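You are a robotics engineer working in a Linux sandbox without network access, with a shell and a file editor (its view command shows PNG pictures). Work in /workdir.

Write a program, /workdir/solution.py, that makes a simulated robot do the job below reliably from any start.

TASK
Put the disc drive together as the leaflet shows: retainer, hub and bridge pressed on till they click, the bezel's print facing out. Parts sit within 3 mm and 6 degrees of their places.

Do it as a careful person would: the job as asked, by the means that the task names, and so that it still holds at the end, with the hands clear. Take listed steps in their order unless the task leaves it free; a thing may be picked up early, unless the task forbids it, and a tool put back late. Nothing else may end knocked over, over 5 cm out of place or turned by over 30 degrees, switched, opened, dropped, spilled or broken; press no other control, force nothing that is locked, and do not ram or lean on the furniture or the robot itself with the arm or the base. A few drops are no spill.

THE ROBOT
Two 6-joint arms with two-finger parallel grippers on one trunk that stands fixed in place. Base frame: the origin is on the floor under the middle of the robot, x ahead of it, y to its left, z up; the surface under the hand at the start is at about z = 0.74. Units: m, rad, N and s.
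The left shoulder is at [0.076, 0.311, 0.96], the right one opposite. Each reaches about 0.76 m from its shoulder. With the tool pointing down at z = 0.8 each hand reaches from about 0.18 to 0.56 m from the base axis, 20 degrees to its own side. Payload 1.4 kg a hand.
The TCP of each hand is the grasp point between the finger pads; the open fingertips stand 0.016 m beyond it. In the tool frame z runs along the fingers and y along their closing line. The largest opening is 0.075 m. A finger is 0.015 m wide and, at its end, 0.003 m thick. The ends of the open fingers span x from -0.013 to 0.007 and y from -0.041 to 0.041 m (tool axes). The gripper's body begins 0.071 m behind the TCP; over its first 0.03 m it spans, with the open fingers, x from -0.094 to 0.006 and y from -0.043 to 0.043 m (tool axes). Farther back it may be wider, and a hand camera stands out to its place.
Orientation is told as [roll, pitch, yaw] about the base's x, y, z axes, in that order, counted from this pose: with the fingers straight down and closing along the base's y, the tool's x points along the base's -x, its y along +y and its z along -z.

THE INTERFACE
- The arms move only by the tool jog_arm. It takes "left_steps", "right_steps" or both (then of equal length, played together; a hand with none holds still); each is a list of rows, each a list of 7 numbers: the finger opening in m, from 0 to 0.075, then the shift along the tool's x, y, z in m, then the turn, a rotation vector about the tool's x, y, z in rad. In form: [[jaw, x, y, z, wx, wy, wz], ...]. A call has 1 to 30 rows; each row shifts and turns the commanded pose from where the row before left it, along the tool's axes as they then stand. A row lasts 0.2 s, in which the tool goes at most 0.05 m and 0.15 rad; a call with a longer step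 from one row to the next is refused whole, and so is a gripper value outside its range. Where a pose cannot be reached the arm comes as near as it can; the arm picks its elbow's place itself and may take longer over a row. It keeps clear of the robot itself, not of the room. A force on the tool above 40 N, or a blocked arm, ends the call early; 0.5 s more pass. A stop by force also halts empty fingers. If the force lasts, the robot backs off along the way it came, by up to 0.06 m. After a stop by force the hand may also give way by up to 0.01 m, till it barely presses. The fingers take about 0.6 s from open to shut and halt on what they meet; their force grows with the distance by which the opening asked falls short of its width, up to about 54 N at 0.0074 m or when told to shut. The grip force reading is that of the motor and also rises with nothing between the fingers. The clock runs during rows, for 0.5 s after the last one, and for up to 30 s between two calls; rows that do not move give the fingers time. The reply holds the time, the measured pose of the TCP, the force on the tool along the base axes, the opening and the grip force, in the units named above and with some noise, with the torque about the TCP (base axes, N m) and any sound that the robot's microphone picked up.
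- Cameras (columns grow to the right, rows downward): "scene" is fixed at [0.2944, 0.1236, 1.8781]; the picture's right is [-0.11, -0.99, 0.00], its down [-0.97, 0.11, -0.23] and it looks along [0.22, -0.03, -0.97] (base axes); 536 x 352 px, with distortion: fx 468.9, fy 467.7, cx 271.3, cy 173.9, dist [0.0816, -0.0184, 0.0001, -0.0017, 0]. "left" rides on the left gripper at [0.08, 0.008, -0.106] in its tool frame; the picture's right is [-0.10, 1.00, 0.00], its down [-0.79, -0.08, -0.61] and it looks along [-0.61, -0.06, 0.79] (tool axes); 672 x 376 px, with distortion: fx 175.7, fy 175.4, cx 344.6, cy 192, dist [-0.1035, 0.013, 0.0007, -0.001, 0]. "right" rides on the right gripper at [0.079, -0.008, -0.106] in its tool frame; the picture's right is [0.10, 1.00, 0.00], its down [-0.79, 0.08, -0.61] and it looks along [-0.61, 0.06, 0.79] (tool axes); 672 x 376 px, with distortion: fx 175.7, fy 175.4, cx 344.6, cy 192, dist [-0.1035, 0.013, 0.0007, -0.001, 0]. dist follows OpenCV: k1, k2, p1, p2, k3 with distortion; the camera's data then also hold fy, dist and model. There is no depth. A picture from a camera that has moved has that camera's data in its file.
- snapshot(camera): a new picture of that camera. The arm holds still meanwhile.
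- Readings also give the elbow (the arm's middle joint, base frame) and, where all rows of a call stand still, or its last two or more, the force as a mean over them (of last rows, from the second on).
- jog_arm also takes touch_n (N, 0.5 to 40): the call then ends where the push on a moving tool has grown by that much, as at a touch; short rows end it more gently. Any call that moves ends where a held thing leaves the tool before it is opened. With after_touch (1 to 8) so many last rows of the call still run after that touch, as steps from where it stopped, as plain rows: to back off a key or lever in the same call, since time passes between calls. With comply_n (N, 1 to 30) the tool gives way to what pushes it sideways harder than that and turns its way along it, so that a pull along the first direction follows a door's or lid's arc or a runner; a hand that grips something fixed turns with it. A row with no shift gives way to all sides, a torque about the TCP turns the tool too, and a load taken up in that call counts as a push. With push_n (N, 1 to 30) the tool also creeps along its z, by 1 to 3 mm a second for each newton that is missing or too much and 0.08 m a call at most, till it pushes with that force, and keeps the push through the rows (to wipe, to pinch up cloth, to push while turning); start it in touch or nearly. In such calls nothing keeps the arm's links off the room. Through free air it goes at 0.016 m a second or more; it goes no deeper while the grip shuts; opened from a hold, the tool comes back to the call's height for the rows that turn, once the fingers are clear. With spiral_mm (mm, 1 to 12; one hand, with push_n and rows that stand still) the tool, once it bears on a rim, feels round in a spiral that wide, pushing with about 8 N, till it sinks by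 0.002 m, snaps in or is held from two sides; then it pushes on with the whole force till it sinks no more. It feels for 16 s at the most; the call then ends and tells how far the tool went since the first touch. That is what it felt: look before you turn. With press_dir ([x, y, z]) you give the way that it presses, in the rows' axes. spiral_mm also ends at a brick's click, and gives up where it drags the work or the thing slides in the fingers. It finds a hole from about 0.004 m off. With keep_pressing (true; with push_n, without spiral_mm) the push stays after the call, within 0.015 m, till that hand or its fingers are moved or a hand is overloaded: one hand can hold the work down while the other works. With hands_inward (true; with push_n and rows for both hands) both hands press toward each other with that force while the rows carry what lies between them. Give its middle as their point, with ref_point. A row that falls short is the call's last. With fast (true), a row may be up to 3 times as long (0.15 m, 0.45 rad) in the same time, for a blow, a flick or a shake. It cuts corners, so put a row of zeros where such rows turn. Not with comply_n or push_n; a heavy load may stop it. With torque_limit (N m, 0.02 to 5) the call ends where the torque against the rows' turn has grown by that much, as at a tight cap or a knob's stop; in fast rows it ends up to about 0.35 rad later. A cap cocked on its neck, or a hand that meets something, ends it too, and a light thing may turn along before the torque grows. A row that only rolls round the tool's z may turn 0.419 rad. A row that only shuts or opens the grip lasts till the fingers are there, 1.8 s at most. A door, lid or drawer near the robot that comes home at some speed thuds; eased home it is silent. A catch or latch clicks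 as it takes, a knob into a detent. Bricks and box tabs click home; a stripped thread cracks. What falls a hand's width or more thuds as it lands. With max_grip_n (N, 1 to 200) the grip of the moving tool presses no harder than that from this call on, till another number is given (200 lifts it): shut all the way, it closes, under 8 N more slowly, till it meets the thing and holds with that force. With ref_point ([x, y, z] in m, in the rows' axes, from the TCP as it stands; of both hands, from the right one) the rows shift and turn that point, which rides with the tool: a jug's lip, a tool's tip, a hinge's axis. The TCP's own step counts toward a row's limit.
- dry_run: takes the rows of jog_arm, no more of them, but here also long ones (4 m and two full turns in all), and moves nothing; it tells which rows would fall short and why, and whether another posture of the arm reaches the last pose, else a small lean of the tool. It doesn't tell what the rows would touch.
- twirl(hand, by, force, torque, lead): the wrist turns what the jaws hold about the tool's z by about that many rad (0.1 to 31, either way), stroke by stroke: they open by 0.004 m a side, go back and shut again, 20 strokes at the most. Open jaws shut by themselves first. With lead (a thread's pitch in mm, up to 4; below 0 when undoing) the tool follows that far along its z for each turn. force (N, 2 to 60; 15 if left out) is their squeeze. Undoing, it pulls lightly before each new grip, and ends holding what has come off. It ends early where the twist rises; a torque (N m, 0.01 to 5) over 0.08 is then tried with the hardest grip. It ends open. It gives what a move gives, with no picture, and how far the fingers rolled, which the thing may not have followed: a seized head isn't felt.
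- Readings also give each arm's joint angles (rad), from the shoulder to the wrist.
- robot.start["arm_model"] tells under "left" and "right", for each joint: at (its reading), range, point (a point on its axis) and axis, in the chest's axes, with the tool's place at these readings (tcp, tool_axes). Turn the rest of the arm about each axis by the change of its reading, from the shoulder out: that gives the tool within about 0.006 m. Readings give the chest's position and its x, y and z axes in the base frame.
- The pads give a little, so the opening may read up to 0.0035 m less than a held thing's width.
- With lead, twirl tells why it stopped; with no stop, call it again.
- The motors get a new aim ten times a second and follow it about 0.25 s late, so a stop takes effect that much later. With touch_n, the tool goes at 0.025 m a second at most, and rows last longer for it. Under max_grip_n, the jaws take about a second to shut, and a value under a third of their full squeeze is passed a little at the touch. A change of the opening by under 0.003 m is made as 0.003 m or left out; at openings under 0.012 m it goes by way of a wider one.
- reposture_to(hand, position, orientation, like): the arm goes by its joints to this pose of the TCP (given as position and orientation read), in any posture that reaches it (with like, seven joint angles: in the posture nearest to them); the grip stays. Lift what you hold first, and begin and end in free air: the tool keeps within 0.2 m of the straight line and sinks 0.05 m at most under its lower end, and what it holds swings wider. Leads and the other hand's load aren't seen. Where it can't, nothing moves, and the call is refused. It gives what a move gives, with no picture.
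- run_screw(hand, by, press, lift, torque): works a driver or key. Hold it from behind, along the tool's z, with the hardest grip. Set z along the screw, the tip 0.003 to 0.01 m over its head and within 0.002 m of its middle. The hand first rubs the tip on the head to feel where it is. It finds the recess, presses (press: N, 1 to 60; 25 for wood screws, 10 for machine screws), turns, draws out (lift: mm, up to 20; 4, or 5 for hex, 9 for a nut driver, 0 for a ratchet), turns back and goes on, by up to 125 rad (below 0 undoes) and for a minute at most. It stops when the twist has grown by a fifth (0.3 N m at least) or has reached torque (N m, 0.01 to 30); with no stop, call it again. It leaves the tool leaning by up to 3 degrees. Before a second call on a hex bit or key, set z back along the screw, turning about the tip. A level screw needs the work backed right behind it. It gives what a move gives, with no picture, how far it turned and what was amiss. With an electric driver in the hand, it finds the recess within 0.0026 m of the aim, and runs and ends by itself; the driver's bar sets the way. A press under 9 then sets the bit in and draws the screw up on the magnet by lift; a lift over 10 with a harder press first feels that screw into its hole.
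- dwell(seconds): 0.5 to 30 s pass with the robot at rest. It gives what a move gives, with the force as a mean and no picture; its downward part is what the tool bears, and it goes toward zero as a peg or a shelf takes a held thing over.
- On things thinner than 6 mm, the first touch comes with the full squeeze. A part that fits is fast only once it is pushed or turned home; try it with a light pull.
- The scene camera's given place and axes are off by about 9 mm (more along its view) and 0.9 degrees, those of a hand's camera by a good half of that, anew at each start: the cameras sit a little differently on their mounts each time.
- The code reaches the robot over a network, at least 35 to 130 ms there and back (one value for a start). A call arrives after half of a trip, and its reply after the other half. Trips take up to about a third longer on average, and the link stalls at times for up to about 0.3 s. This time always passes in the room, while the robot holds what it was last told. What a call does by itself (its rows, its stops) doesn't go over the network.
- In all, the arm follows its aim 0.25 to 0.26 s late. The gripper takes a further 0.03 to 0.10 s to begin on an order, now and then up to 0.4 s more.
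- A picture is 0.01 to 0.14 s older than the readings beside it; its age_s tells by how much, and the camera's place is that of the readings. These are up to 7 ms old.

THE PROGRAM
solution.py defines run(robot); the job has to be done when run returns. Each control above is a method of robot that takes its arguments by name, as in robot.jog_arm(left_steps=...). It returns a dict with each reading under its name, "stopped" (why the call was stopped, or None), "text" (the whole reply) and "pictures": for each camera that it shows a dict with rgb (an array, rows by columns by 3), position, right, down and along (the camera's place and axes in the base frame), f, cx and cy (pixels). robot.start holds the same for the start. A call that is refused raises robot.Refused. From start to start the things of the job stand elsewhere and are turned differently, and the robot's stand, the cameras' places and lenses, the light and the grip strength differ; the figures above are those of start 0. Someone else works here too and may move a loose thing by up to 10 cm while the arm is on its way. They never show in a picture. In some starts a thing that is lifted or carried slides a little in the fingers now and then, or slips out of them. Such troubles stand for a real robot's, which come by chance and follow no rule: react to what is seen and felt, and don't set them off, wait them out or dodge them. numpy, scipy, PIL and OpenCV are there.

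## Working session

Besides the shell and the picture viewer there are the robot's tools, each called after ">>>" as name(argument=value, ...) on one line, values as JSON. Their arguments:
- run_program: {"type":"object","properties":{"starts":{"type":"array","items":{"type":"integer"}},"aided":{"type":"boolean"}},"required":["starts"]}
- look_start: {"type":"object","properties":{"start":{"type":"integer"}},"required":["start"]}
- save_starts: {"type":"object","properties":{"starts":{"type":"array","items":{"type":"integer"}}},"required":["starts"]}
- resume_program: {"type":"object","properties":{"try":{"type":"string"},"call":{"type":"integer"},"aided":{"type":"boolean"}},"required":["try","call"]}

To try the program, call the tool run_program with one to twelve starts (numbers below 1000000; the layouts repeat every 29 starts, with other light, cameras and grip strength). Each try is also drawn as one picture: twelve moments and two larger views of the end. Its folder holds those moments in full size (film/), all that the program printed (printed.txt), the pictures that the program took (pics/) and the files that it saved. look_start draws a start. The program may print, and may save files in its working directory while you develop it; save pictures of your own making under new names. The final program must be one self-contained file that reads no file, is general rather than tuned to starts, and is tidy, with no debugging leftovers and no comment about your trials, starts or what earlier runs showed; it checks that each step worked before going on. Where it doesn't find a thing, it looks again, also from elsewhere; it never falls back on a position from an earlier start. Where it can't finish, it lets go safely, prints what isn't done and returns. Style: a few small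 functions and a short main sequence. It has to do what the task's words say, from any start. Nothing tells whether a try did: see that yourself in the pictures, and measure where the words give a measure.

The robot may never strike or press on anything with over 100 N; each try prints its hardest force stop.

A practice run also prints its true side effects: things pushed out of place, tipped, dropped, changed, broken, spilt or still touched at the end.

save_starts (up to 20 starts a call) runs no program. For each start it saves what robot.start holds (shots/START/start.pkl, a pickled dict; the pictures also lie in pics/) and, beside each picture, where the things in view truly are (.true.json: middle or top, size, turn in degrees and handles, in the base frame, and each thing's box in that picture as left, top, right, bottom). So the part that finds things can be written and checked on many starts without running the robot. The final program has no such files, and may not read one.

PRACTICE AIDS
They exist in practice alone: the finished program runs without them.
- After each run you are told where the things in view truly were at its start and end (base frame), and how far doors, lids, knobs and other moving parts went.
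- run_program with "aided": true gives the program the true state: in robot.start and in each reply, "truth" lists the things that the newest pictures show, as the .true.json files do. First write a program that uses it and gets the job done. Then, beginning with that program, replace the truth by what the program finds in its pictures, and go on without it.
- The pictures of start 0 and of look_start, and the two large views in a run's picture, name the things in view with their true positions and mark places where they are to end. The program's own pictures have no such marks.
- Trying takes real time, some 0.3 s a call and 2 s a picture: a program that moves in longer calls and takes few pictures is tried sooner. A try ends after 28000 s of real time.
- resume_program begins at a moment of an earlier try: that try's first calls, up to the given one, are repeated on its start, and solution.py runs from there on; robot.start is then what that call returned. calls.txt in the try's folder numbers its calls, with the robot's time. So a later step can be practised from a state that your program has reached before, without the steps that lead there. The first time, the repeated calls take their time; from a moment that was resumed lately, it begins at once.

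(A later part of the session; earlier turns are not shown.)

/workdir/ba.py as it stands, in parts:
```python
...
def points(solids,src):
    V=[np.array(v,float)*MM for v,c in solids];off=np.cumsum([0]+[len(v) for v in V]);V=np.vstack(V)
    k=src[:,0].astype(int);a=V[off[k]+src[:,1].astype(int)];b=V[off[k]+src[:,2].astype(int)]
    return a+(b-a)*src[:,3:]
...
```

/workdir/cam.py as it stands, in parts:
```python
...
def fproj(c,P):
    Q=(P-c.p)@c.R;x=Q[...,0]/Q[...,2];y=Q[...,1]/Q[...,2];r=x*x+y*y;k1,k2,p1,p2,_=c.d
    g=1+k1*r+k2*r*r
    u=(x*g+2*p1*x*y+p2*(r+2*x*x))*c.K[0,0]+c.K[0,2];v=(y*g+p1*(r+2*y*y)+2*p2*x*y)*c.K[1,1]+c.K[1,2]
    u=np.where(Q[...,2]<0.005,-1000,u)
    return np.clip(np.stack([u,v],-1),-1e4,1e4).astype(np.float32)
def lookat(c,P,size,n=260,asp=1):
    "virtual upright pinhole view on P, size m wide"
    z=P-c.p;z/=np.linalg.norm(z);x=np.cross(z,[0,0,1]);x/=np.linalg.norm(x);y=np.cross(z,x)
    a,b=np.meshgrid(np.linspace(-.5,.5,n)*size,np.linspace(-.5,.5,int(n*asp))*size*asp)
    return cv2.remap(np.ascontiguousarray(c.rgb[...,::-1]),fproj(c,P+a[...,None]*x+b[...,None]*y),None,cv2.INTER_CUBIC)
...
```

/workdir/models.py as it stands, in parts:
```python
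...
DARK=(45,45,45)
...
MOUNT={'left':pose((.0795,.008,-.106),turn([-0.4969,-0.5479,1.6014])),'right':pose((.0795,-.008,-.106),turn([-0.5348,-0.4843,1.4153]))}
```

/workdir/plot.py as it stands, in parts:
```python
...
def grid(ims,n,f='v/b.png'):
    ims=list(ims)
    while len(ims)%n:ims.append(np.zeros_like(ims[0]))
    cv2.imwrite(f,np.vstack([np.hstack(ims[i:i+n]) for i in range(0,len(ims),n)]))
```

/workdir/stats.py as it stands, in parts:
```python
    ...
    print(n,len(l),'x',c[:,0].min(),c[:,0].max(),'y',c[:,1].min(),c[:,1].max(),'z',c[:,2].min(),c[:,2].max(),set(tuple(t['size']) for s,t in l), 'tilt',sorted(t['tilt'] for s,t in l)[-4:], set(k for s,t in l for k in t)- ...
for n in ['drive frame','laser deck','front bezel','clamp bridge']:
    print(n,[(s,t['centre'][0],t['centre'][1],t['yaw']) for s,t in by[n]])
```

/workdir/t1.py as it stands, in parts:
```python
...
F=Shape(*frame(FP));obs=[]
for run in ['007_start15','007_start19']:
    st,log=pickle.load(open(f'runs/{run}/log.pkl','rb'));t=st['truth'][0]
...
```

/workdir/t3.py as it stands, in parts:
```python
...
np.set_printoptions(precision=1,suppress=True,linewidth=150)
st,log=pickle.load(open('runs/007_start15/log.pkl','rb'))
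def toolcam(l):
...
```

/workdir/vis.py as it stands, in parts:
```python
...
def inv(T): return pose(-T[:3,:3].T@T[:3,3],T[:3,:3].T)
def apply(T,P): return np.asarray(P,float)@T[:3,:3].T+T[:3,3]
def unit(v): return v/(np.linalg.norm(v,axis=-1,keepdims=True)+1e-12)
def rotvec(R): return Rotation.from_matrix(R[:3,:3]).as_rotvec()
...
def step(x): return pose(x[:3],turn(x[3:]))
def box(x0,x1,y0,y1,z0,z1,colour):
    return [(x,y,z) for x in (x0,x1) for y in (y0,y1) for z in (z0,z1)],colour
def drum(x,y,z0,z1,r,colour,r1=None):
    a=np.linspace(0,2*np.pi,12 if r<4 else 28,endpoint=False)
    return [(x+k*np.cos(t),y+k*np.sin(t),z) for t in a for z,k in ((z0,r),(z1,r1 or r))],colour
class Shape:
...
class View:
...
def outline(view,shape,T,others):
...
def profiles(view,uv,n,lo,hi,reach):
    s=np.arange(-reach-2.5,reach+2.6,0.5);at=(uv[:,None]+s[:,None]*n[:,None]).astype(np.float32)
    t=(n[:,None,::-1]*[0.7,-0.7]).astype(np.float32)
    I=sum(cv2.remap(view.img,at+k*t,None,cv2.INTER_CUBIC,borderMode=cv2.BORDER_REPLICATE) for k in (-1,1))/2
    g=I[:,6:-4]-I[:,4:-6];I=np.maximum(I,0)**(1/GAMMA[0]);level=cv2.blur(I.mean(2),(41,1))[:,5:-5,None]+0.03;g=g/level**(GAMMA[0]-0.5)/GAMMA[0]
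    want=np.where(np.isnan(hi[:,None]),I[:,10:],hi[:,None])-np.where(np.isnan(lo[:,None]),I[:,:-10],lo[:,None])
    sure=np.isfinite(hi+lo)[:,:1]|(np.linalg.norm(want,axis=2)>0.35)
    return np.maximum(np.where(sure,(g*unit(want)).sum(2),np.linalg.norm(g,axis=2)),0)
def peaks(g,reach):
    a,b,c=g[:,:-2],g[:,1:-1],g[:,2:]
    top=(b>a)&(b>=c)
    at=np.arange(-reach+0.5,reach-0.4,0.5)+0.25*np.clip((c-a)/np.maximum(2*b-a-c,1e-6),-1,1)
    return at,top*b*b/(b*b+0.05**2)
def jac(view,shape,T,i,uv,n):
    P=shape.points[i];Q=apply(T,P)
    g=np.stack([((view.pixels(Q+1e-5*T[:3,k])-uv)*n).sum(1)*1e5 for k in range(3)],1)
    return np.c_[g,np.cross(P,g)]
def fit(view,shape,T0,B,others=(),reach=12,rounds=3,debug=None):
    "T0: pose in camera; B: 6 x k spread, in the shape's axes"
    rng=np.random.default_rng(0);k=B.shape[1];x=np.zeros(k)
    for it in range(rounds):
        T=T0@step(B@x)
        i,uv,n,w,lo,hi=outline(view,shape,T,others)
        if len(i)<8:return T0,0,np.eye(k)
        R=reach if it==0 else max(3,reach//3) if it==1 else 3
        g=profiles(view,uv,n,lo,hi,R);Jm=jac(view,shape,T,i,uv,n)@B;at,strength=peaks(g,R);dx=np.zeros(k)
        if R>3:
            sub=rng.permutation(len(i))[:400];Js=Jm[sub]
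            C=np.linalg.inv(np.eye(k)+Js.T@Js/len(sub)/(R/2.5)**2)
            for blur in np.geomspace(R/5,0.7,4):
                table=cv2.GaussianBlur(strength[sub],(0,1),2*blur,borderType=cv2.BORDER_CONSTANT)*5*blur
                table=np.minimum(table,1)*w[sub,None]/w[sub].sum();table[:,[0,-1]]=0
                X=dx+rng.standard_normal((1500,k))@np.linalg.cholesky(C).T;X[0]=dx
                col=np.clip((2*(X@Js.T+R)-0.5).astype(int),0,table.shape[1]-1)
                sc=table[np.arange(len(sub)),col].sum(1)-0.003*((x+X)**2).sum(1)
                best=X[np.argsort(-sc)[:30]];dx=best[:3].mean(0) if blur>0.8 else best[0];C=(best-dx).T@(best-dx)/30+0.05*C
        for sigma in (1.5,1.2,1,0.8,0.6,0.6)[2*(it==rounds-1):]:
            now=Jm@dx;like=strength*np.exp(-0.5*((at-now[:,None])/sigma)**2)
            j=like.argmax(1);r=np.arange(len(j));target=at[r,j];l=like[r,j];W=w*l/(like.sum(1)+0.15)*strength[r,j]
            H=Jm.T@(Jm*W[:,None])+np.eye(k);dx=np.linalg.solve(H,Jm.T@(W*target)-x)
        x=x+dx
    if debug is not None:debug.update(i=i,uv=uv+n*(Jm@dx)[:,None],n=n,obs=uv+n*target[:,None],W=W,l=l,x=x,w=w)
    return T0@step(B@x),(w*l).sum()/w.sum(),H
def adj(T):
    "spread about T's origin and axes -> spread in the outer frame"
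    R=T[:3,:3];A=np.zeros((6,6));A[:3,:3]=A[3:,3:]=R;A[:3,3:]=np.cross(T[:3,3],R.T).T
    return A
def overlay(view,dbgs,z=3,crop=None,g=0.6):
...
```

View /workdir/v/b.png

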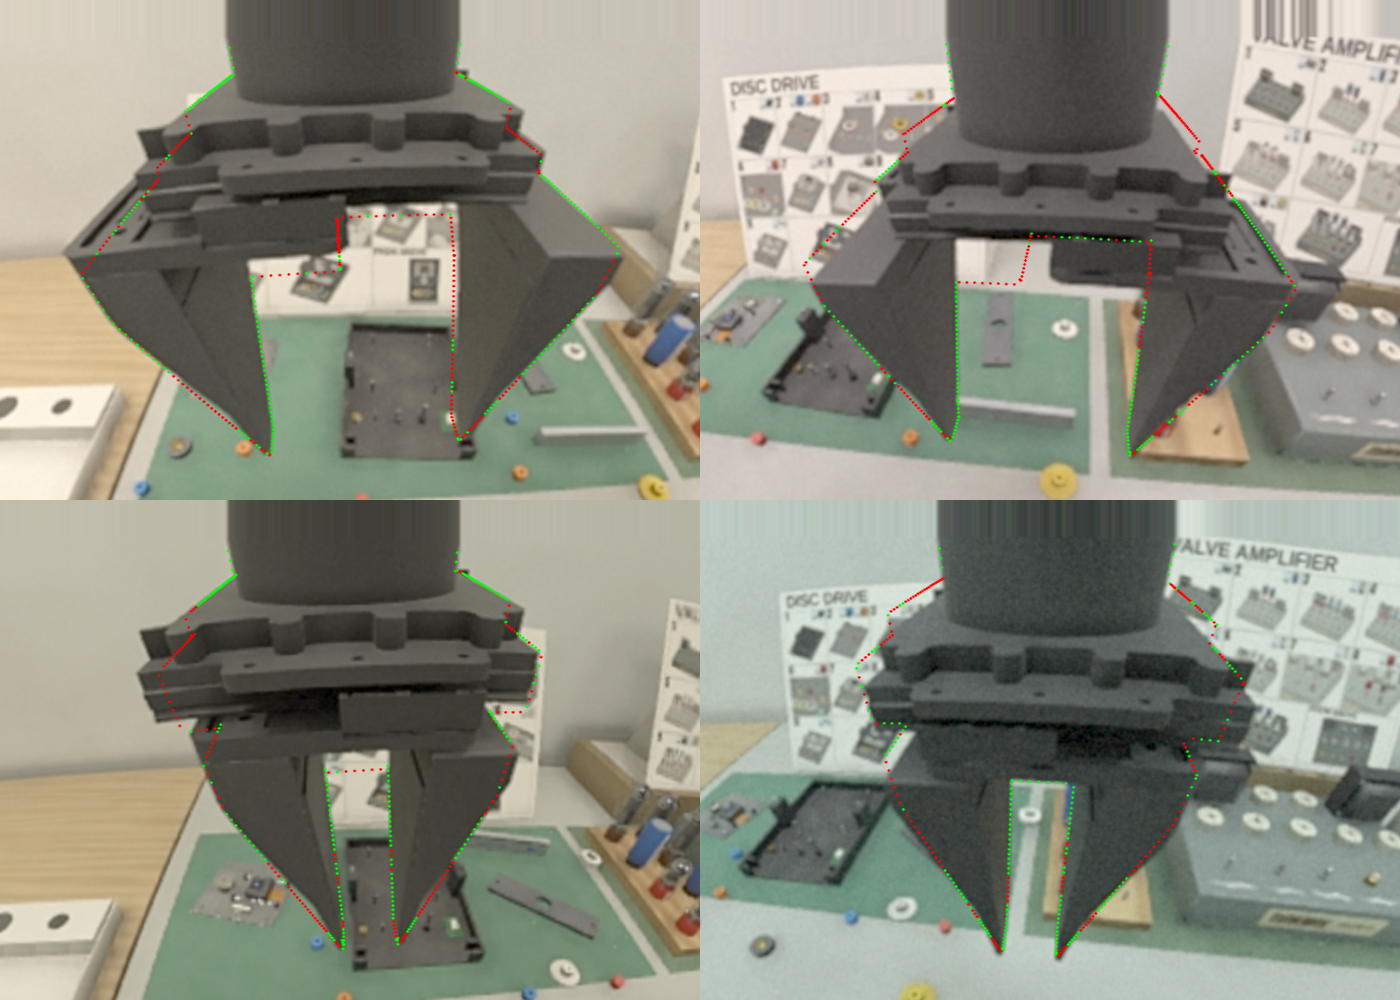

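```bash
cd /workdir; cat >> ba.py <<'E'
def adjust2(make,P,groups,fixed=(),iters=6,sig=2.0,verbose=True):
    "groups: dict(T0,B,x,obs=[dict(view,key,others,pre)]) with one shared pose"
    P=dict(P);names=[n for n in P if n not in fixed]
    for it in range(iters):
        SD={}
        for key in set(o.get('key',()) for g in groups for o in g['obs']):
            S=Shape(*make(P,*key));base=points(make(P,*key),S.src)
            SD[key]=S,np.stack([(points(make({**P,n:P[n]+0.01},*key),S.src)-base)*100 for n in names],2)
        A=np.eye(len(names))/sig**2;b=np.zeros(len(names));qs=[]
        for g in groups:
            B=g['B'];k=B.shape[1];H=np.eye(k);X=np.zeros((len(names),k));bx=-g['x'].copy()
            for o in g['obs']:
                T=o.get('pre',np.eye(4))@g['T0']@step(B@g['x'])
                S,D=SD[o.get('key',())];d={};_,q,_=fit(o['view'],S,T,B*1e-6,[(s,T) for s in o.get('with',())]+o.get('others',[]),reach=3,rounds=1,debug=d);o['d']=d;o['q']=q;qs.append(q)
                if not d:continue
                J6=jac(o['view'],S,T,d['i'],d['uv'],d['n']);Jp=np.einsum('ij,ijk->ik',J6[:,:3],D[d['i']]);Jx=J6@B
                r=((d['obs']-d['uv'])*d['n']).sum(1);W=(d['w']*d['s']**2/(1+(r/0.7)**2))[:,None]
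                X+=Jp.T@(W*Jx);H+=Jx.T@(W*Jx);bx+=Jx.T@(W[:,0]*r);A+=Jp.T@(W*Jp);b+=Jp.T@(W[:,0]*r)
            A-=X@np.linalg.solve(H,X.T);b-=X@np.linalg.solve(H,bx);g['s']=(H,X,bx)
        dx=np.linalg.solve(A,b)
        for g in groups:H,X,bx=g['s'];g['x']=g['x']+np.linalg.solve(H,bx-X.T@dx)
        for n,v in zip(names,dx):P[n]+=float(v)
        if verbose and (it%4==0 or it==iters-1):print(it,np.mean(qs).round(3),np.abs(dx).max().round(2))
    sd=np.sqrt(np.diag(np.linalg.inv(A)))
    print(' '.join(f'{n}={P[n]:.2f}'+('?' if s>0.3 else '') for n,s in zip(names,sd)))
    return P
E
sed -i 's/W=W,l=l,x=x,w=w)/W=W,l=l,x=x,w=w,s=strength[r,j])/' vis.py
cat >> models.py <<'E'
LV=[16,0,-18,-36,-57,-69]
GP=dict(xn=7,xf0=-8,xf1=-20,xf2=-33,xf3=-46,xf4=-72,xf5=-94,yi0=.5,yi1=.8,yi2=1.2,yi3=2,yi4=3,yi5=3.5,yo0=2,yo1=6.5,yo2=11.5,yo3=16.5,yo4=22.6,yo5=24.2,z4=-57,z5=-69,z6=-71,
   taby=-32.8,tabz=-65,carz=-79,carx=4,ry=42.5,ry2=42.5,rx=-5,rz0=-71.2,rz1=-84.7)
def gripper(p,jaw,m):
    g=type('P',(),p);s=[];Z=LV[:4]+[g.z4,g.z5]
    for k in (-1,1):
        ring=lambda i:[(x,k*(y+jaw/2),g.z6 if i==5 and k==m else Z[i]) for x in (g.xn,p[f'xf{i}']) for y in (p[f'yi{i}'],p[f'yo{i}'])]
        s+=[(ring(i)+ring(i+1),DARK) for i in range(5)]
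    s+=[box(-25,g.xn,m*(jaw/2+g.taby),m*(jaw/2+5),g.z6,g.tabz,DARK),box(-22,g.carx,m*(jaw/2+g.taby),m*(jaw/2-5),g.carz,g.z6,DARK),box(-16,g.rx,-m*g.ry,m*g.ry2,g.rz1,g.rz0,DARK)]
    return s
BODY=Shape(box(-85,-16,-46,46,-100,-73,DARK),box(-16,-8,-46,46,-100,-86,DARK),drum(-44,0,-170,-93,31,DARK))
E
cat > t4.py <<'E'
from ba import *;from plot import *;import pickle,time
np.set_printoptions(precision=2,suppress=True,linewidth=150)
G={};Bf=lambda T:adj(inv(T))@np.diag([.003]*3+[.006]*3)
def add(d,side,jaw,tag):
    T0=inv(MOUNT[side]);g=G.setdefault((tag,side),dict(T0=T0,B=Bf(T0),obs=[]));g['obs'].append({'view':View(d),'key':(jaw,1 if side=='left' else -1),'with':[BODY]})
for s in range(40):
    d=pickle.load(open(f'shots/{s}/start.pkl','rb'))
    for side in MOUNT: add(d['pictures'][side],side,75,s)
for s in [15,19]:
    st,log=pickle.load(open(f'runs/007_start{s}/log.pkl','rb'))
    for l in log[:12]:add(l[3]['pictures'][l[1]],l[1],round(l[2][l[1]+'_grip_width']*1e3),s)
P=GP
for rep in range(3):
    for g in G.values():
        o=g['obs'][0];d={};fit(o['view'],Shape(*gripper(P,*o['key'])),g['T0'],g['B'],[],reach=24,rounds=4,debug=d);g['x']=d['x']
    P=adjust2(gripper,P,list(G.values()),iters=5)
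pickle.dump((P,{k:g['T0']@step(g['B']@g['x']) for k,g in G.items()}),open('gp.pkl','wb'))
X=np.array([g['x'] for g in G.values()]);print(X[::2].mean(0),X[1::2].mean(0),X.std(0));print(np.sort([g['obs'][0]['q'] for g in G.values()])[::6])
for key in [(15,'left'),(19,'right')]:
    g=G[key]
    for o in g['obs']:
        T0=g['T0']@step(g['B']@g['x']);T,q,H=fit(o['view'],Shape(*gripper(P,*o['key'])),T0,g['B'],[(BODY,T0)],reach=3,rounds=2)
        print(key,o['key'],(apply(inv(T0)@T,[0,0,.016])-[0,0,.016])*1e3,rotvec(inv(T0)@T)*1e3,round(q,2))
obs=[G[5,'left']['obs'][0],G[5,'right']['obs'][0],G[15,'left']['obs'][3],G[15,'right']['obs'][3]]
grid([overlay(o['view'],[o['d']],2.6,(800,560)) for o in obs],2)
E
python3 t4.py
```

```text
0 0.453 1.45
4 0.575 1.32
xn=5.25? xf0=-6.70? xf1=-17.67? xf2=-33.23? xf3=-46.54? xf4=-66.59? xf5=-94.00? yi0=0.54 yi1=-0.06 yi2=0.92 yi3=1.49 yi4=3.15 yi5=3.44? yo0=2.51 yo1=5.12 yo2=9.72 yo3=17.77 yo4=23.56 yo5=23.91 z4=-52.13 z5=-68.29 z6=-70.53 taby=-33.21 tabz=-64.02 carz=-79.00? carx=4.29? ry=41.34 ry2=42.18 rx=-5.15? rz0=-71.22 rz1=-84.14
0 0.592 1.08
4 0.625 0.32
xn=5.41? xf0=-7.25? xf1=-16.05? xf2=-32.96? xf3=-46.78? xf4=-66.74? xf5=-94.00? yi0=0.90 yi1=-0.23 yi2=0.99 yi3=1.69 yi4=3.34 yi5=4.47 yo0=1.92 yo1=4.67 yo2=8.85 yo3=16.79 yo4=23.64 yo5=23.73 z4=-52.89 z5=-69.34 z6=-71.77 taby=-34.16 tabz=-65.36 carz=-79.00? carx=4.83? ry=41.33 ry2=41.84 rx=-5.27? rz0=-72.38 rz1=-85.46
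0 0.597 0.44
4 0.617 0.31
xn=5.73? xf0=-7.92? xf1=-14.54? xf2=-31.93? xf3=-45.62? xf4=-67.14? xf5=-94.01? yi0=1.34 yi1=-0.30 yi2=0.94 yi3=1.63 yi4=3.46 yi5=3.87 yo0=1.25 yo1=4.25 yo2=7.97 yo3=15.83 yo4=23.44 yo5=23.44 z4=-54.54 z5=-70.77 z6=-73.37 taby=-34.55 tabz=-66.94 carz=-79.00? carx=4.81? ry=41.05 ry2=41.32 rx=-5.36? rz0=-73.82 rz1=-86.42?
[-0.07 -0.9   0.62  0.49  0.   -0.04] [ 0.11 -0.61  1.33  0.58 -1.29 -0.08] [0.91 1.03 1.72 0.85 1.24 1.  ]
[0.37 0.5  0.62 0.64 0.65 0.66 0.67 0.67 0.68 0.69 0.7  0.7  0.72 0.74]
(15, 'left') (75, 1) [-0.05 -0.1   0.07] [-2.13  0.18 -3.85] 0.7
(15, 'left') (60, 1) [-0.08 -0.   -0.04] [ 0.63 -1.5   0.32] 0.7
(15, 'left') (40, 1) [ 0.25 -0.01 -0.11] [4.38 1.15 3.45] 0.68
(15, 'left') (20, 1) [ 0.44  0.15 -0.32] [4.5  0.08 8.74] 0.67
(15, 'left') (12, 1) [ 0.4   0.09 -0.5 ] [ 5.33 -4.38  7.62] 0.66
(15, 'left') (0, 1) [-2.46 -0.15  0.12] [  3.43 -19.9    6.49] 0.56
(15, 'left') (75, 1) [-0.06 -0.11  0.08] [-2.05 -0.07 -3.83] 0.7
(19, 'right') (75, -1) [ 0.36  0.09 -0.08] [0.67 4.86 1.67] 0.63
(19, 'right') (60, -1) [-0.09  0.13  0.  ] [-1.57 -1.74  1.14] 0.66
(19, 'right') (40, -1) [-0.12  0.3  -0.22] [-2.81 -4.04  6.11] 0.62
(19, 'right') (20, -1) [-0.12 -0.28  0.08] [ 0.5  -0.48 -5.06] 0.65
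(19, 'right') (12, -1) [-0.51 -0.25  0.37] [-1.24 -4.97 -5.02] 0.65
(19, 'right') (0, -1) [-3.52  0.53  1.43] [-4.77 -9.39 -0.94] 0.52
(19, 'right') (75, -1) [ 0.22  0.08 -0.06] [1.11 0.06 0.87] 0.64
```

View /workdir/v/b.png

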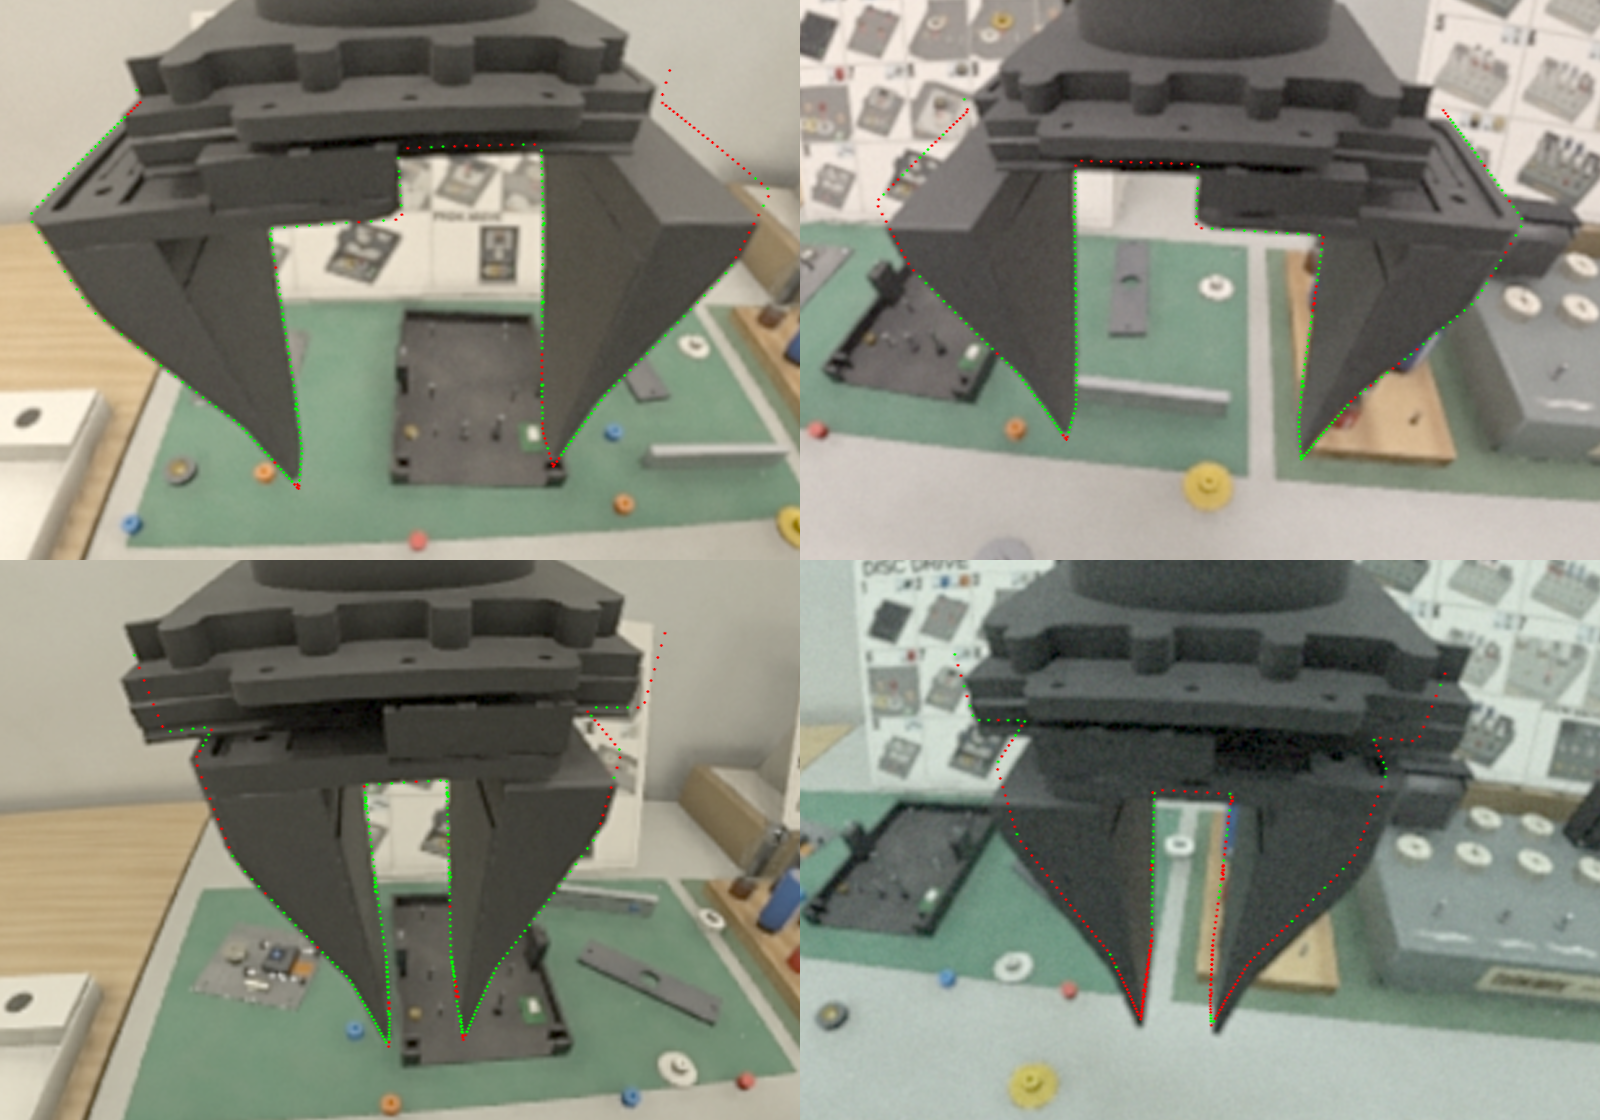

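```bash
cd /workdir; python3 - <<'E'
s=open('vis.py').read()
s=s.replace("""    return np.maximum(np.where(sure,(g*unit(want)).sum(2),np.linalg.norm(g,axis=2)),0)
def peaks(g,reach):
""","""    like=likeness(I[:,2:-8],lo[:,None])*likeness(I[:,8:-2],hi[:,None])
    return np.maximum(np.where(sure,(g*unit(want)).sum(2),np.linalg.norm(g,axis=2)),0),0.3+0.7*like
def likeness(seen,colour):
    d=np.nan_to_num(np.log((seen+0.1)/(colour+0.1)));m=d.mean(-1)
    return np.exp(-0.5*((m/0.6)**2+d.var(-1)/0.2**2))
def peaks(g,reach):
    g,like=g
""").replace("return at,top*b*b/(b*b+0.05**2)","return at,top*like[:,1:-1]*b*b/(b*b+0.05**2)")
open('vis.py','w').write(s)
s=open('ba.py').read()
s=s.replace("def adjust2(make,P,groups,fixed=(),iters=6,","def adjust2(make,P,groups,fixed=(),wide=1,iters=6,")
s=s.replace("""d={};_,q,_=fit(o['view'],S,T,B*1e-6,[(s,T) for s in o.get('with',())]+o.get('others',[]),reach=3,rounds=1,debug=d);o['d']=d;o['q']=q;qs.append(q)""",
"""d=match(o['view'],S,T,[(s,T) for s in o.get('with',())]+o.get('others',[]),wide);o['d']=d;o['q']=q=d.get('q',0);qs.append(q)""").replace("(r/0.7)**2","(r/0.7/wide)**2")
s+='''
def match(view,S,T,others,sig):
    i,uv,n,w,lo,hi=outline(view,S,T,others);R=int(max(3,2.5*sig))
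    if len(i)<5:return {}
    at,st=peaks(profiles(view,uv,n,lo,hi,R),R);like=st*np.exp(-.5*(at/sig)**2);j=like.argmax(1);r=np.arange(len(j));l=st[r,j]*np.exp(-.5*(at[r,j]/.6)**2)
    return dict(i=i,uv=uv,n=n,w=w,obs=uv+n*at[r,j][:,None],s=st[r,j],l=l,q=(l*w).sum()/w.sum())
'''
open('ba.py','w').write(s)
s=open('models.py').read()
s=s.replace("ring=lambda i:[(x,k*(y+jaw/2),g.z6 if i==5 and k==m else Z[i])","ring=lambda i:[(x+k*m*g.ax,k*(y+jaw/2),k*m*g.az+(g.z6 if i==5 and k==m else Z[i]))").replace("GP=dict(xn=7,","GP=dict(ax=0,az=0,xn=7,")
s=s.replace("yo0=2,yo1=6.5,yo2=11.5,yo3=16.5,yo4=22.6,yo5=24.2,z4=-57,z5=-69,z6=-71","yo0=2.5,yo1=5.5,yo2=9.5,yo3=17,yo4=23.5,yo5=24,z4=-52,z5=-67,z6=-69")
open('models.py','w').write(s)
s=open('t4.py').read()
s=s.replace("P=adjust2(gripper,P,list(G.values()),iters=5)","for wide in [(4,3,2),(3,2,1.5),(2,1,1)][rep]:P=adjust2(gripper,P,list(G.values()),iters=3,wide=wide,verbose=False,fixed=['xf5','carz'])").replace("for l in log[:12]:","for l in log[:8]+log[10:12]:")
open('t4.py','w').write(s)
E
python3 t4.py | tail -15
```

```text
ax=-1.23 az=2.27 xn=5.76? xf0=-7.63? xf1=-12.61? xf2=-28.73? xf3=-43.71? xf4=-68.69? yi0=1.07 yi1=-0.36 yi2=0.48 yi3=1.48 yi4=3.48 yi5=4.63 yo0=1.56 yo1=3.98 yo2=7.25 yo3=14.84 yo4=23.91 yo5=24.07 z4=-57.80 z5=-66.89 z6=-75.63 taby=-34.94 tabz=-69.83 carx=4.30? ry=37.32 ry2=39.34 rx=-1.97? rz0=-76.41 rz1=-86.39
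[-0.1  -1.32  1.18  0.42  0.73  0.07] [ 0.07 -1.08  1.92  0.5  -1.78 -0.02] [0.93 1.09 1.88 0.95 1.57 0.96]
[0.28 0.55 0.63 0.66 0.67 0.68 0.68 0.69 0.7  0.71 0.72 0.73 0.74 0.75]
(15, 'left') (75, 1) [-0.08  0.27 -0.05] [-3.4  -0.72 -0.06] 0.71
(15, 'left') (60, 1) [-0.06  0.19 -0.06] [ 0.35 -0.7   4.59] 0.7
(15, 'left') (40, 1) [ 0.1  -0.04  0.03] [3.38 0.96 5.24] 0.68
(15, 'left') (20, 1) [ 0.12 -0.22  0.08] [ 4.69 -0.18  8.73] 0.64
(15, 'left') (12, 1) [-0.03 -0.37  0.03] [ 6.45 -2.95  8.68] 0.58
(15, 'left') (75, 1) [-0.1   0.27 -0.04] [-3.32 -0.98  0.22] 0.72
(19, 'right') (75, -1) [ 0.04 -0.05  0.  ] [-0.18  0.88  0.53] 0.62
(19, 'right') (60, -1) [-0.1  -0.03  0.02] [-1.63 -0.53 -2.13] 0.62
(19, 'right') (40, -1) [-0.08  0.19 -0.05] [-0.79 -1.38  3.37] 0.61
(19, 'right') (20, -1) [-0.05 -0.01 -0.05] [ 0.18 -1.64 -3.23] 0.63
(19, 'right') (12, -1) [-0.13  0.05 -0.04] [-1.73 -3.11 -4.41] 0.62
(19, 'right') (75, -1) [ 0.12 -0.12 -0.  ] [1.19 1.24 0.27] 0.6
```

View /workdir/v/b.png

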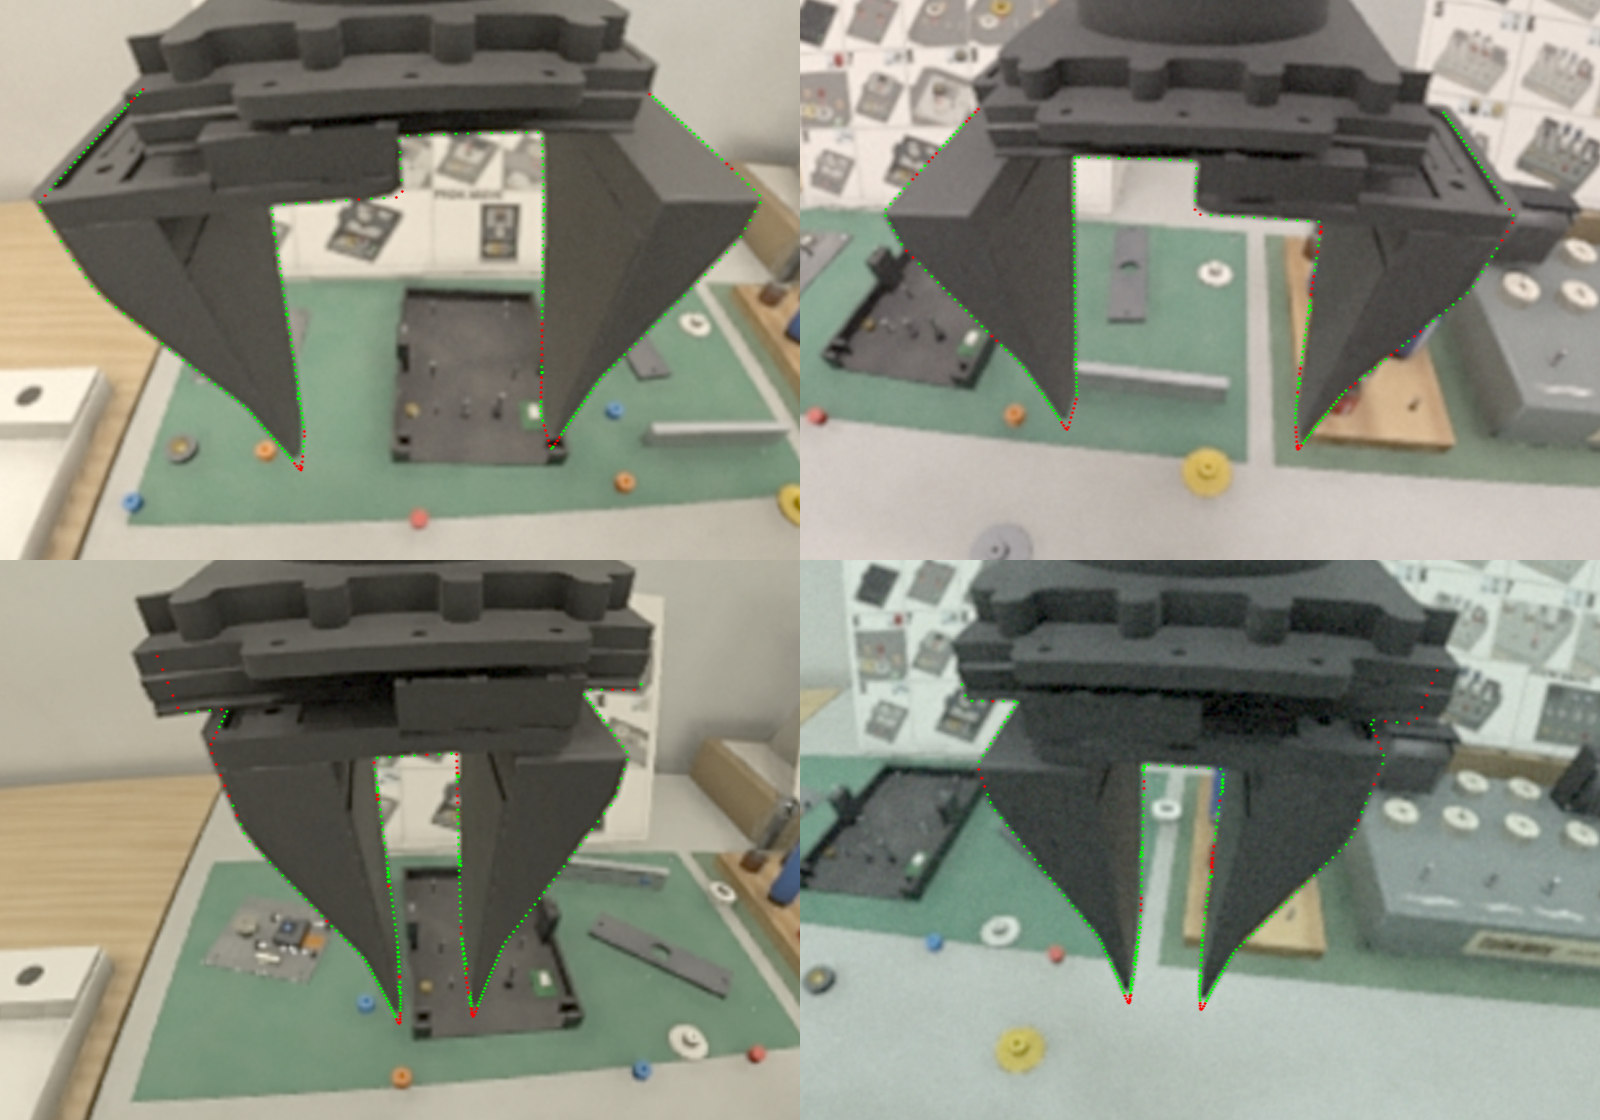

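```bash
cd /workdir; cat >> models.py <<'E'
GP=dict(ax=0,az=0,xn0=7,xn1=7,xn2=7,xn3=7,xn4=7,xf0=-8,xf1=-30,xf2=-62,xf3=-94,yi0=.3,yi1=1,yi2=3,yi3=4,yo0=2,yo1=8,yo2=23.5,yo3=24,yo4=24,z0=16,z1=-13,z2=-52,z3=-66,z4=-70,
   taby=-33.5,tabz=-64.5,carz=-79,carx=4,ry=42,ry2=42,rx=-5,rz0=-71.2,rz1=-84.7)
def gripper(p,jaw,m):
    g=type('P',(),p);s=[]
    for k in (-1,1):
        def ring(i):
            j=4 if i==3 and k==m else i
            return [(x+k*m*g.ax,k*(y+jaw/2),k*m*g.az+p[f'z{j}']) for x in (p[f'xn{j}'],p[f'xf{i}']) for y in (p[f'yi{i}'],p[f'yo{j}'])]
        s+=[(ring(i)+ring(i+1),DARK) for i in range(3)]
    s+=[box(-25,g.xn4,m*(jaw/2+g.taby),m*(jaw/2+5),g.z4,g.tabz,DARK),box(-22,g.carx,m*(jaw/2+g.taby),m*(jaw/2-5),g.carz,g.z4,DARK),box(-16,g.rx,-m*g.ry,m*g.ry2,g.rz1,g.rz0,DARK)]
    return s
E
sed -i "s/fixed=\['xf5','carz'\]/fixed=['xf3','carz']+['ax','az']*(rep<2)/" t4.py; python3 t4.py | tail -18
```

```text
xn0=-2.25 xn1=-3.24 xn2=-1.86 xn3=-2.45 xn4=-4.58 xf0=-14.34 xf1=-32.26 xf2=-75.21? yi0=0.09 yi1=0.24 yi2=3.96 yi3=4.23 yo0=2.90 yo1=7.46 yo2=23.43 yo3=26.02 yo4=25.26 z0=15.66? z1=-7.73? z2=-50.12? z3=-60.73? z4=-66.18? taby=-34.89 tabz=-61.70? carx=-3.84 ry=41.10 ry2=46.08 rx=-19.46? rz0=-66.96? rz1=-79.11?
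ax=-0.63 az=0.74 xn0=-2.73 xn1=-3.75 xn2=-2.21 xn3=-3.19 xn4=-4.69 xf0=-14.75 xf1=-31.85 xf2=-74.13? yi0=0.09 yi1=0.01 yi2=3.61 yi3=4.13 yo0=2.93 yo1=7.55 yo2=23.53 yo3=26.03 yo4=25.20 z0=15.89? z1=-7.59? z2=-50.47? z3=-60.16? z4=-66.76? taby=-35.11 tabz=-61.81? carx=-4.01 ry=41.15 ry2=45.61 rx=-19.46? rz0=-67.09? rz1=-79.11?
ax=-0.59 az=0.75 xn0=-1.45 xn1=-2.73 xn2=-0.93 xn3=-2.26 xn4=-3.57 xf0=-13.56? xf1=-30.70 xf2=-73.28? yi0=0.08 yi1=0.06 yi2=3.69 yi3=4.14 yo0=2.87 yo1=7.67 yo2=23.50 yo3=26.29 yo4=25.30 z0=15.71? z1=-7.44? z2=-50.58? z3=-60.06? z4=-66.83? taby=-35.15 tabz=-61.80? carx=-3.00 ry=41.93 ry2=46.16 rx=-19.46? rz0=-66.60? rz1=-79.11?
ax=-0.60 az=0.76 xn0=-1.28 xn1=-2.66 xn2=-0.76 xn3=-2.23 xn4=-3.47 xf0=-13.36? xf1=-30.38 xf2=-73.05? yi0=0.07 yi1=0.04 yi2=3.68 yi3=4.16 yo0=2.86 yo1=7.70 yo2=23.49 yo3=26.40 yo4=25.33 z0=15.68? z1=-7.31? z2=-50.55? z3=-59.99? z4=-66.81? taby=-35.15 tabz=-61.77? carx=-2.89 ry=42.07 ry2=46.17 rx=-19.46? rz0=-66.53? rz1=-79.11?
[ 0.02 -1.48 -1.37  0.23 -0.2  -0.05] [ 0.05 -1.29 -0.78  0.27 -0.55  0.01] [0.97 1.16 1.81 0.82 1.25 0.78]
[0.24 0.31 0.39 0.68 0.69 0.71 0.71 0.72 0.73 0.74 0.75 0.76 0.77 0.78]
(15, 'left') (75, 1) [ 0.13  0.1  -0.09] [-3.09  1.36 -1.58] 0.72
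(15, 'left') (60, 1) [0.04 0.1  0.03] [0.06 1.34 1.8 ] 0.72
(15, 'left') (40, 1) [0.01 0.05 0.3 ] [3.41 3.45 5.69] 0.69
(15, 'left') (20, 1) [-0.31  0.06  0.46] [2.58 1.88 8.99] 0.64
(15, 'left') (12, 1) [-0.52 -0.22  0.  ] [ 4.28 -8.49  3.37] 0.6
(15, 'left') (75, 1) [ 0.13  0.1  -0.07] [-3.01  1.34 -1.52] 0.72
(19, 'right') (75, -1) [ 0.22  0.04 -0.09] [0.36 1.31 0.88] 0.67
(19, 'right') (60, -1) [0.02 0.04 0.05] [-0.79  1.25 -0.22] 0.65
(19, 'right') (40, -1) [-0.16  0.02 -0.02] [-0.59 -1.52 -0.22] 0.64
(19, 'right') (20, -1) [-0.4   0.07  0.21] [-0.89 -2.69  0.49] 0.62
(19, 'right') (12, -1) [-0.66  0.05  0.24] [ 0.47 -6.81  1.93] 0.61
(19, 'right') (75, -1) [ 0.26 -0.04 -0.07] [1.29 1.27 0.56] 0.66
```

```bash
cd /workdir; sed -i "s/box(-25,g.xn4,/box(g.xn4-32,g.xn4,/; s/box(-22,g.carx,/box(g.carx-26,g.carx,/; s/box(-16,g.rx,/box(g.rx-12,g.rx,/" models.py
cat >> vis.py <<'E'
def seek(view,shape,T0,B,others=(),reach=12,tries=6,good=0.55,debug=None):
    best=None;rng=np.random.default_rng(1)
    for t in range(tries):
        d={};r=fit(view,shape,T0,B,others,reach,4,d,x0=rng.standard_normal(B.shape[1])*(t>0))
        if best is None or r[1]>best[0][1]:best=r,d
        if best[0][1]>good:break
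    if debug is not None:debug.update(best[1])
    return best[0]
E
sed -i "s/rounds=3,debug=None):/rounds=3,debug=None,x0=0):/; s/k=B.shape\[1\];x=np.zeros(k)/k=B.shape[1];x=np.zeros(k)+x0/" vis.py
sed -i "s/d={};fit(o\['view'\],Shape(\*gripper(P,\*o\['key'\])),g\['T0'\],g\['B'\],\[\],reach=24,rounds=4,debug=d)/d={};seek(o['view'],Shape(*gripper(P,*o['key'])),g['T0'],g['B'],[],reach=28,debug=d,good=.45)/" t4.py; python3 t4.py | tail -16
```

```text
ax=-0.53 az=0.66 xn0=5.32? xn1=4.36? xn2=6.01? xn3=5.86? xn4=5.01? xf0=-6.88? xf1=-24.29? xf2=-66.54? yi0=0.18 yi1=0.12 yi2=3.74 yi3=3.97 yo0=2.91 yo1=7.58 yo2=23.42 yo3=25.21 yo4=24.04 z0=15.65? z1=-8.03? z2=-50.81? z3=-61.03? z4=-67.90? taby=-35.06 tabz=-63.03? carx=4.34? ry=37.77 ry2=43.28 rx=-2.52? rz0=-69.71? rz1=-79.72?
ax=-0.54 az=0.70 xn0=5.32? xn1=4.34? xn2=6.03? xn3=5.90? xn4=5.20? xf0=-6.86? xf1=-24.18? xf2=-66.61? yi0=0.18 yi1=0.10 yi2=3.75 yi3=3.96 yo0=2.91 yo1=7.58 yo2=23.42 yo3=25.15 yo4=23.91 z0=15.63? z1=-7.97? z2=-50.86? z3=-61.05? z4=-68.03? taby=-35.08 tabz=-63.14? carx=4.21? ry=37.67 ry2=43.19 rx=-2.34? rz0=-69.79? rz1=-79.79?
[ 0.06 -0.11 -0.42  0.13 -0.24 -0.05] [-0.07  0.1   0.41  0.15 -0.9   0.05] [0.92 1.07 1.94 0.92 1.02 0.81]
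[0.27 0.67 0.69 0.7  0.71 0.72 0.72 0.73 0.74 0.75 0.76 0.76 0.77 0.78]
(15, 'left') (75, 1) [ 0.12  0.06 -0.05] [-3.16  1.77 -2.72] 0.73
(15, 'left') (60, 1) [ 0.04  0.06 -0.02] [-0.13  0.69  0.68] 0.74
(15, 'left') (40, 1) [-0.07 -0.01  0.06] [ 1.95 -1.18  3.42] 0.72
(15, 'left') (20, 1) [-0.28 -0.06  0.08] [ 2.93 -4.95  6.81] 0.67
(15, 'left') (12, 1) [-0.39 -0.21 -0.09] [ 5.5  -7.26  7.61] 0.62
(15, 'left') (75, 1) [ 0.13  0.07 -0.04] [-3.12  1.78 -2.43] 0.73
(19, 'right') (75, -1) [ 0.2   0.04 -0.03] [-0.2   2.62  0.69] 0.66
(19, 'right') (60, -1) [-0.03 -0.    0.04] [-0.53  0.68 -0.35] 0.66
(19, 'right') (40, -1) [-0.09  0.05 -0.01] [ 0.2  -1.88  2.07] 0.64
(19, 'right') (20, -1) [-0.33  0.05  0.  ] [ 0.44 -4.57  2.02] 0.65
(19, 'right') (12, -1) [-0.44 -0.04 -0.07] [-0.5  -6.98 -1.98] 0.63
(19, 'right') (75, -1) [ 0.25 -0.03 -0.03] [0.97 2.23 0.74] 0.66
```

```bash
cd /workdir; sed -i 's/np.diag(\[.003\]\*3+\[.006\]\*3)/np.diag([.003,.003,.006]+[.0055]*3)/' t4.py; python3 t4.py | tail -15 | head -3
cat > t5.py <<'E'
from plot import *;from cam import *;import pickle
D=[]
for r in ['007_start15','007_start19']:
    st,log=pickle.load(open(f'runs/{r}/log.pkl','rb'))
    for i,l in enumerate(log):
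        c=Cam(l[3]['pictures'][l[1]])
        for t in st['truth']:
            P=np.array(t['centre']);uv=fproj(c,P)
            if 30<uv[0]<640 and 30<uv[1]<200: D.append((t['name'],np.linalg.norm(P-c.p),np.degrees(np.arcsin((c.p-P)[2]/np.linalg.norm(P-c.p))),c,P,r[-2:]+'/'+str(i)))
ims=[]
for n,cnt in [('laser deck',6),('clamp bridge',3),('front bezel',3)]:
    for d in sorted([d for d in D if d[0]==n],key=lambda d:d[1])[:cnt]:
        im=gam(lookat(d[3],d[4],0.19,520,0.7));cv2.putText(im,f'{d[1]:.2f} {d[2]:.0f} {d[5]}',(3,15),0,0.5,(0,0,255));ims.append(im)
grid(ims,3)
E
python3 t5.py
```

```text
ax=-0.49 az=0.61 xn0=5.32? xn1=4.31? xn2=6.03? xn3=5.75? xn4=5.02? xf0=-6.86? xf1=-24.29? xf2=-67.14? yi0=0.17 yi1=0.12 yi2=3.85 yi3=3.91 yo0=2.92 yo1=7.60 yo2=23.39 yo3=25.27 yo4=23.98 z0=15.50? z1=-8.08? z2=-50.97? z3=-61.13? z4=-68.01? taby=-35.05 tabz=-63.16? carx=4.31? ry=37.91 ry2=41.99 rx=-2.86? rz0=-69.68? rz1=-80.67?
[ 0.07 -0.12 -0.2   0.06 -0.29 -0.03] [-0.08  0.1   0.18  0.15 -0.87 -0.01] [0.94 1.11 0.99 0.95 1.04 0.89]
[0.36 0.68 0.69 0.7  0.71 0.72 0.72 0.73 0.74 0.75 0.76 0.76 0.77 0.78]
```

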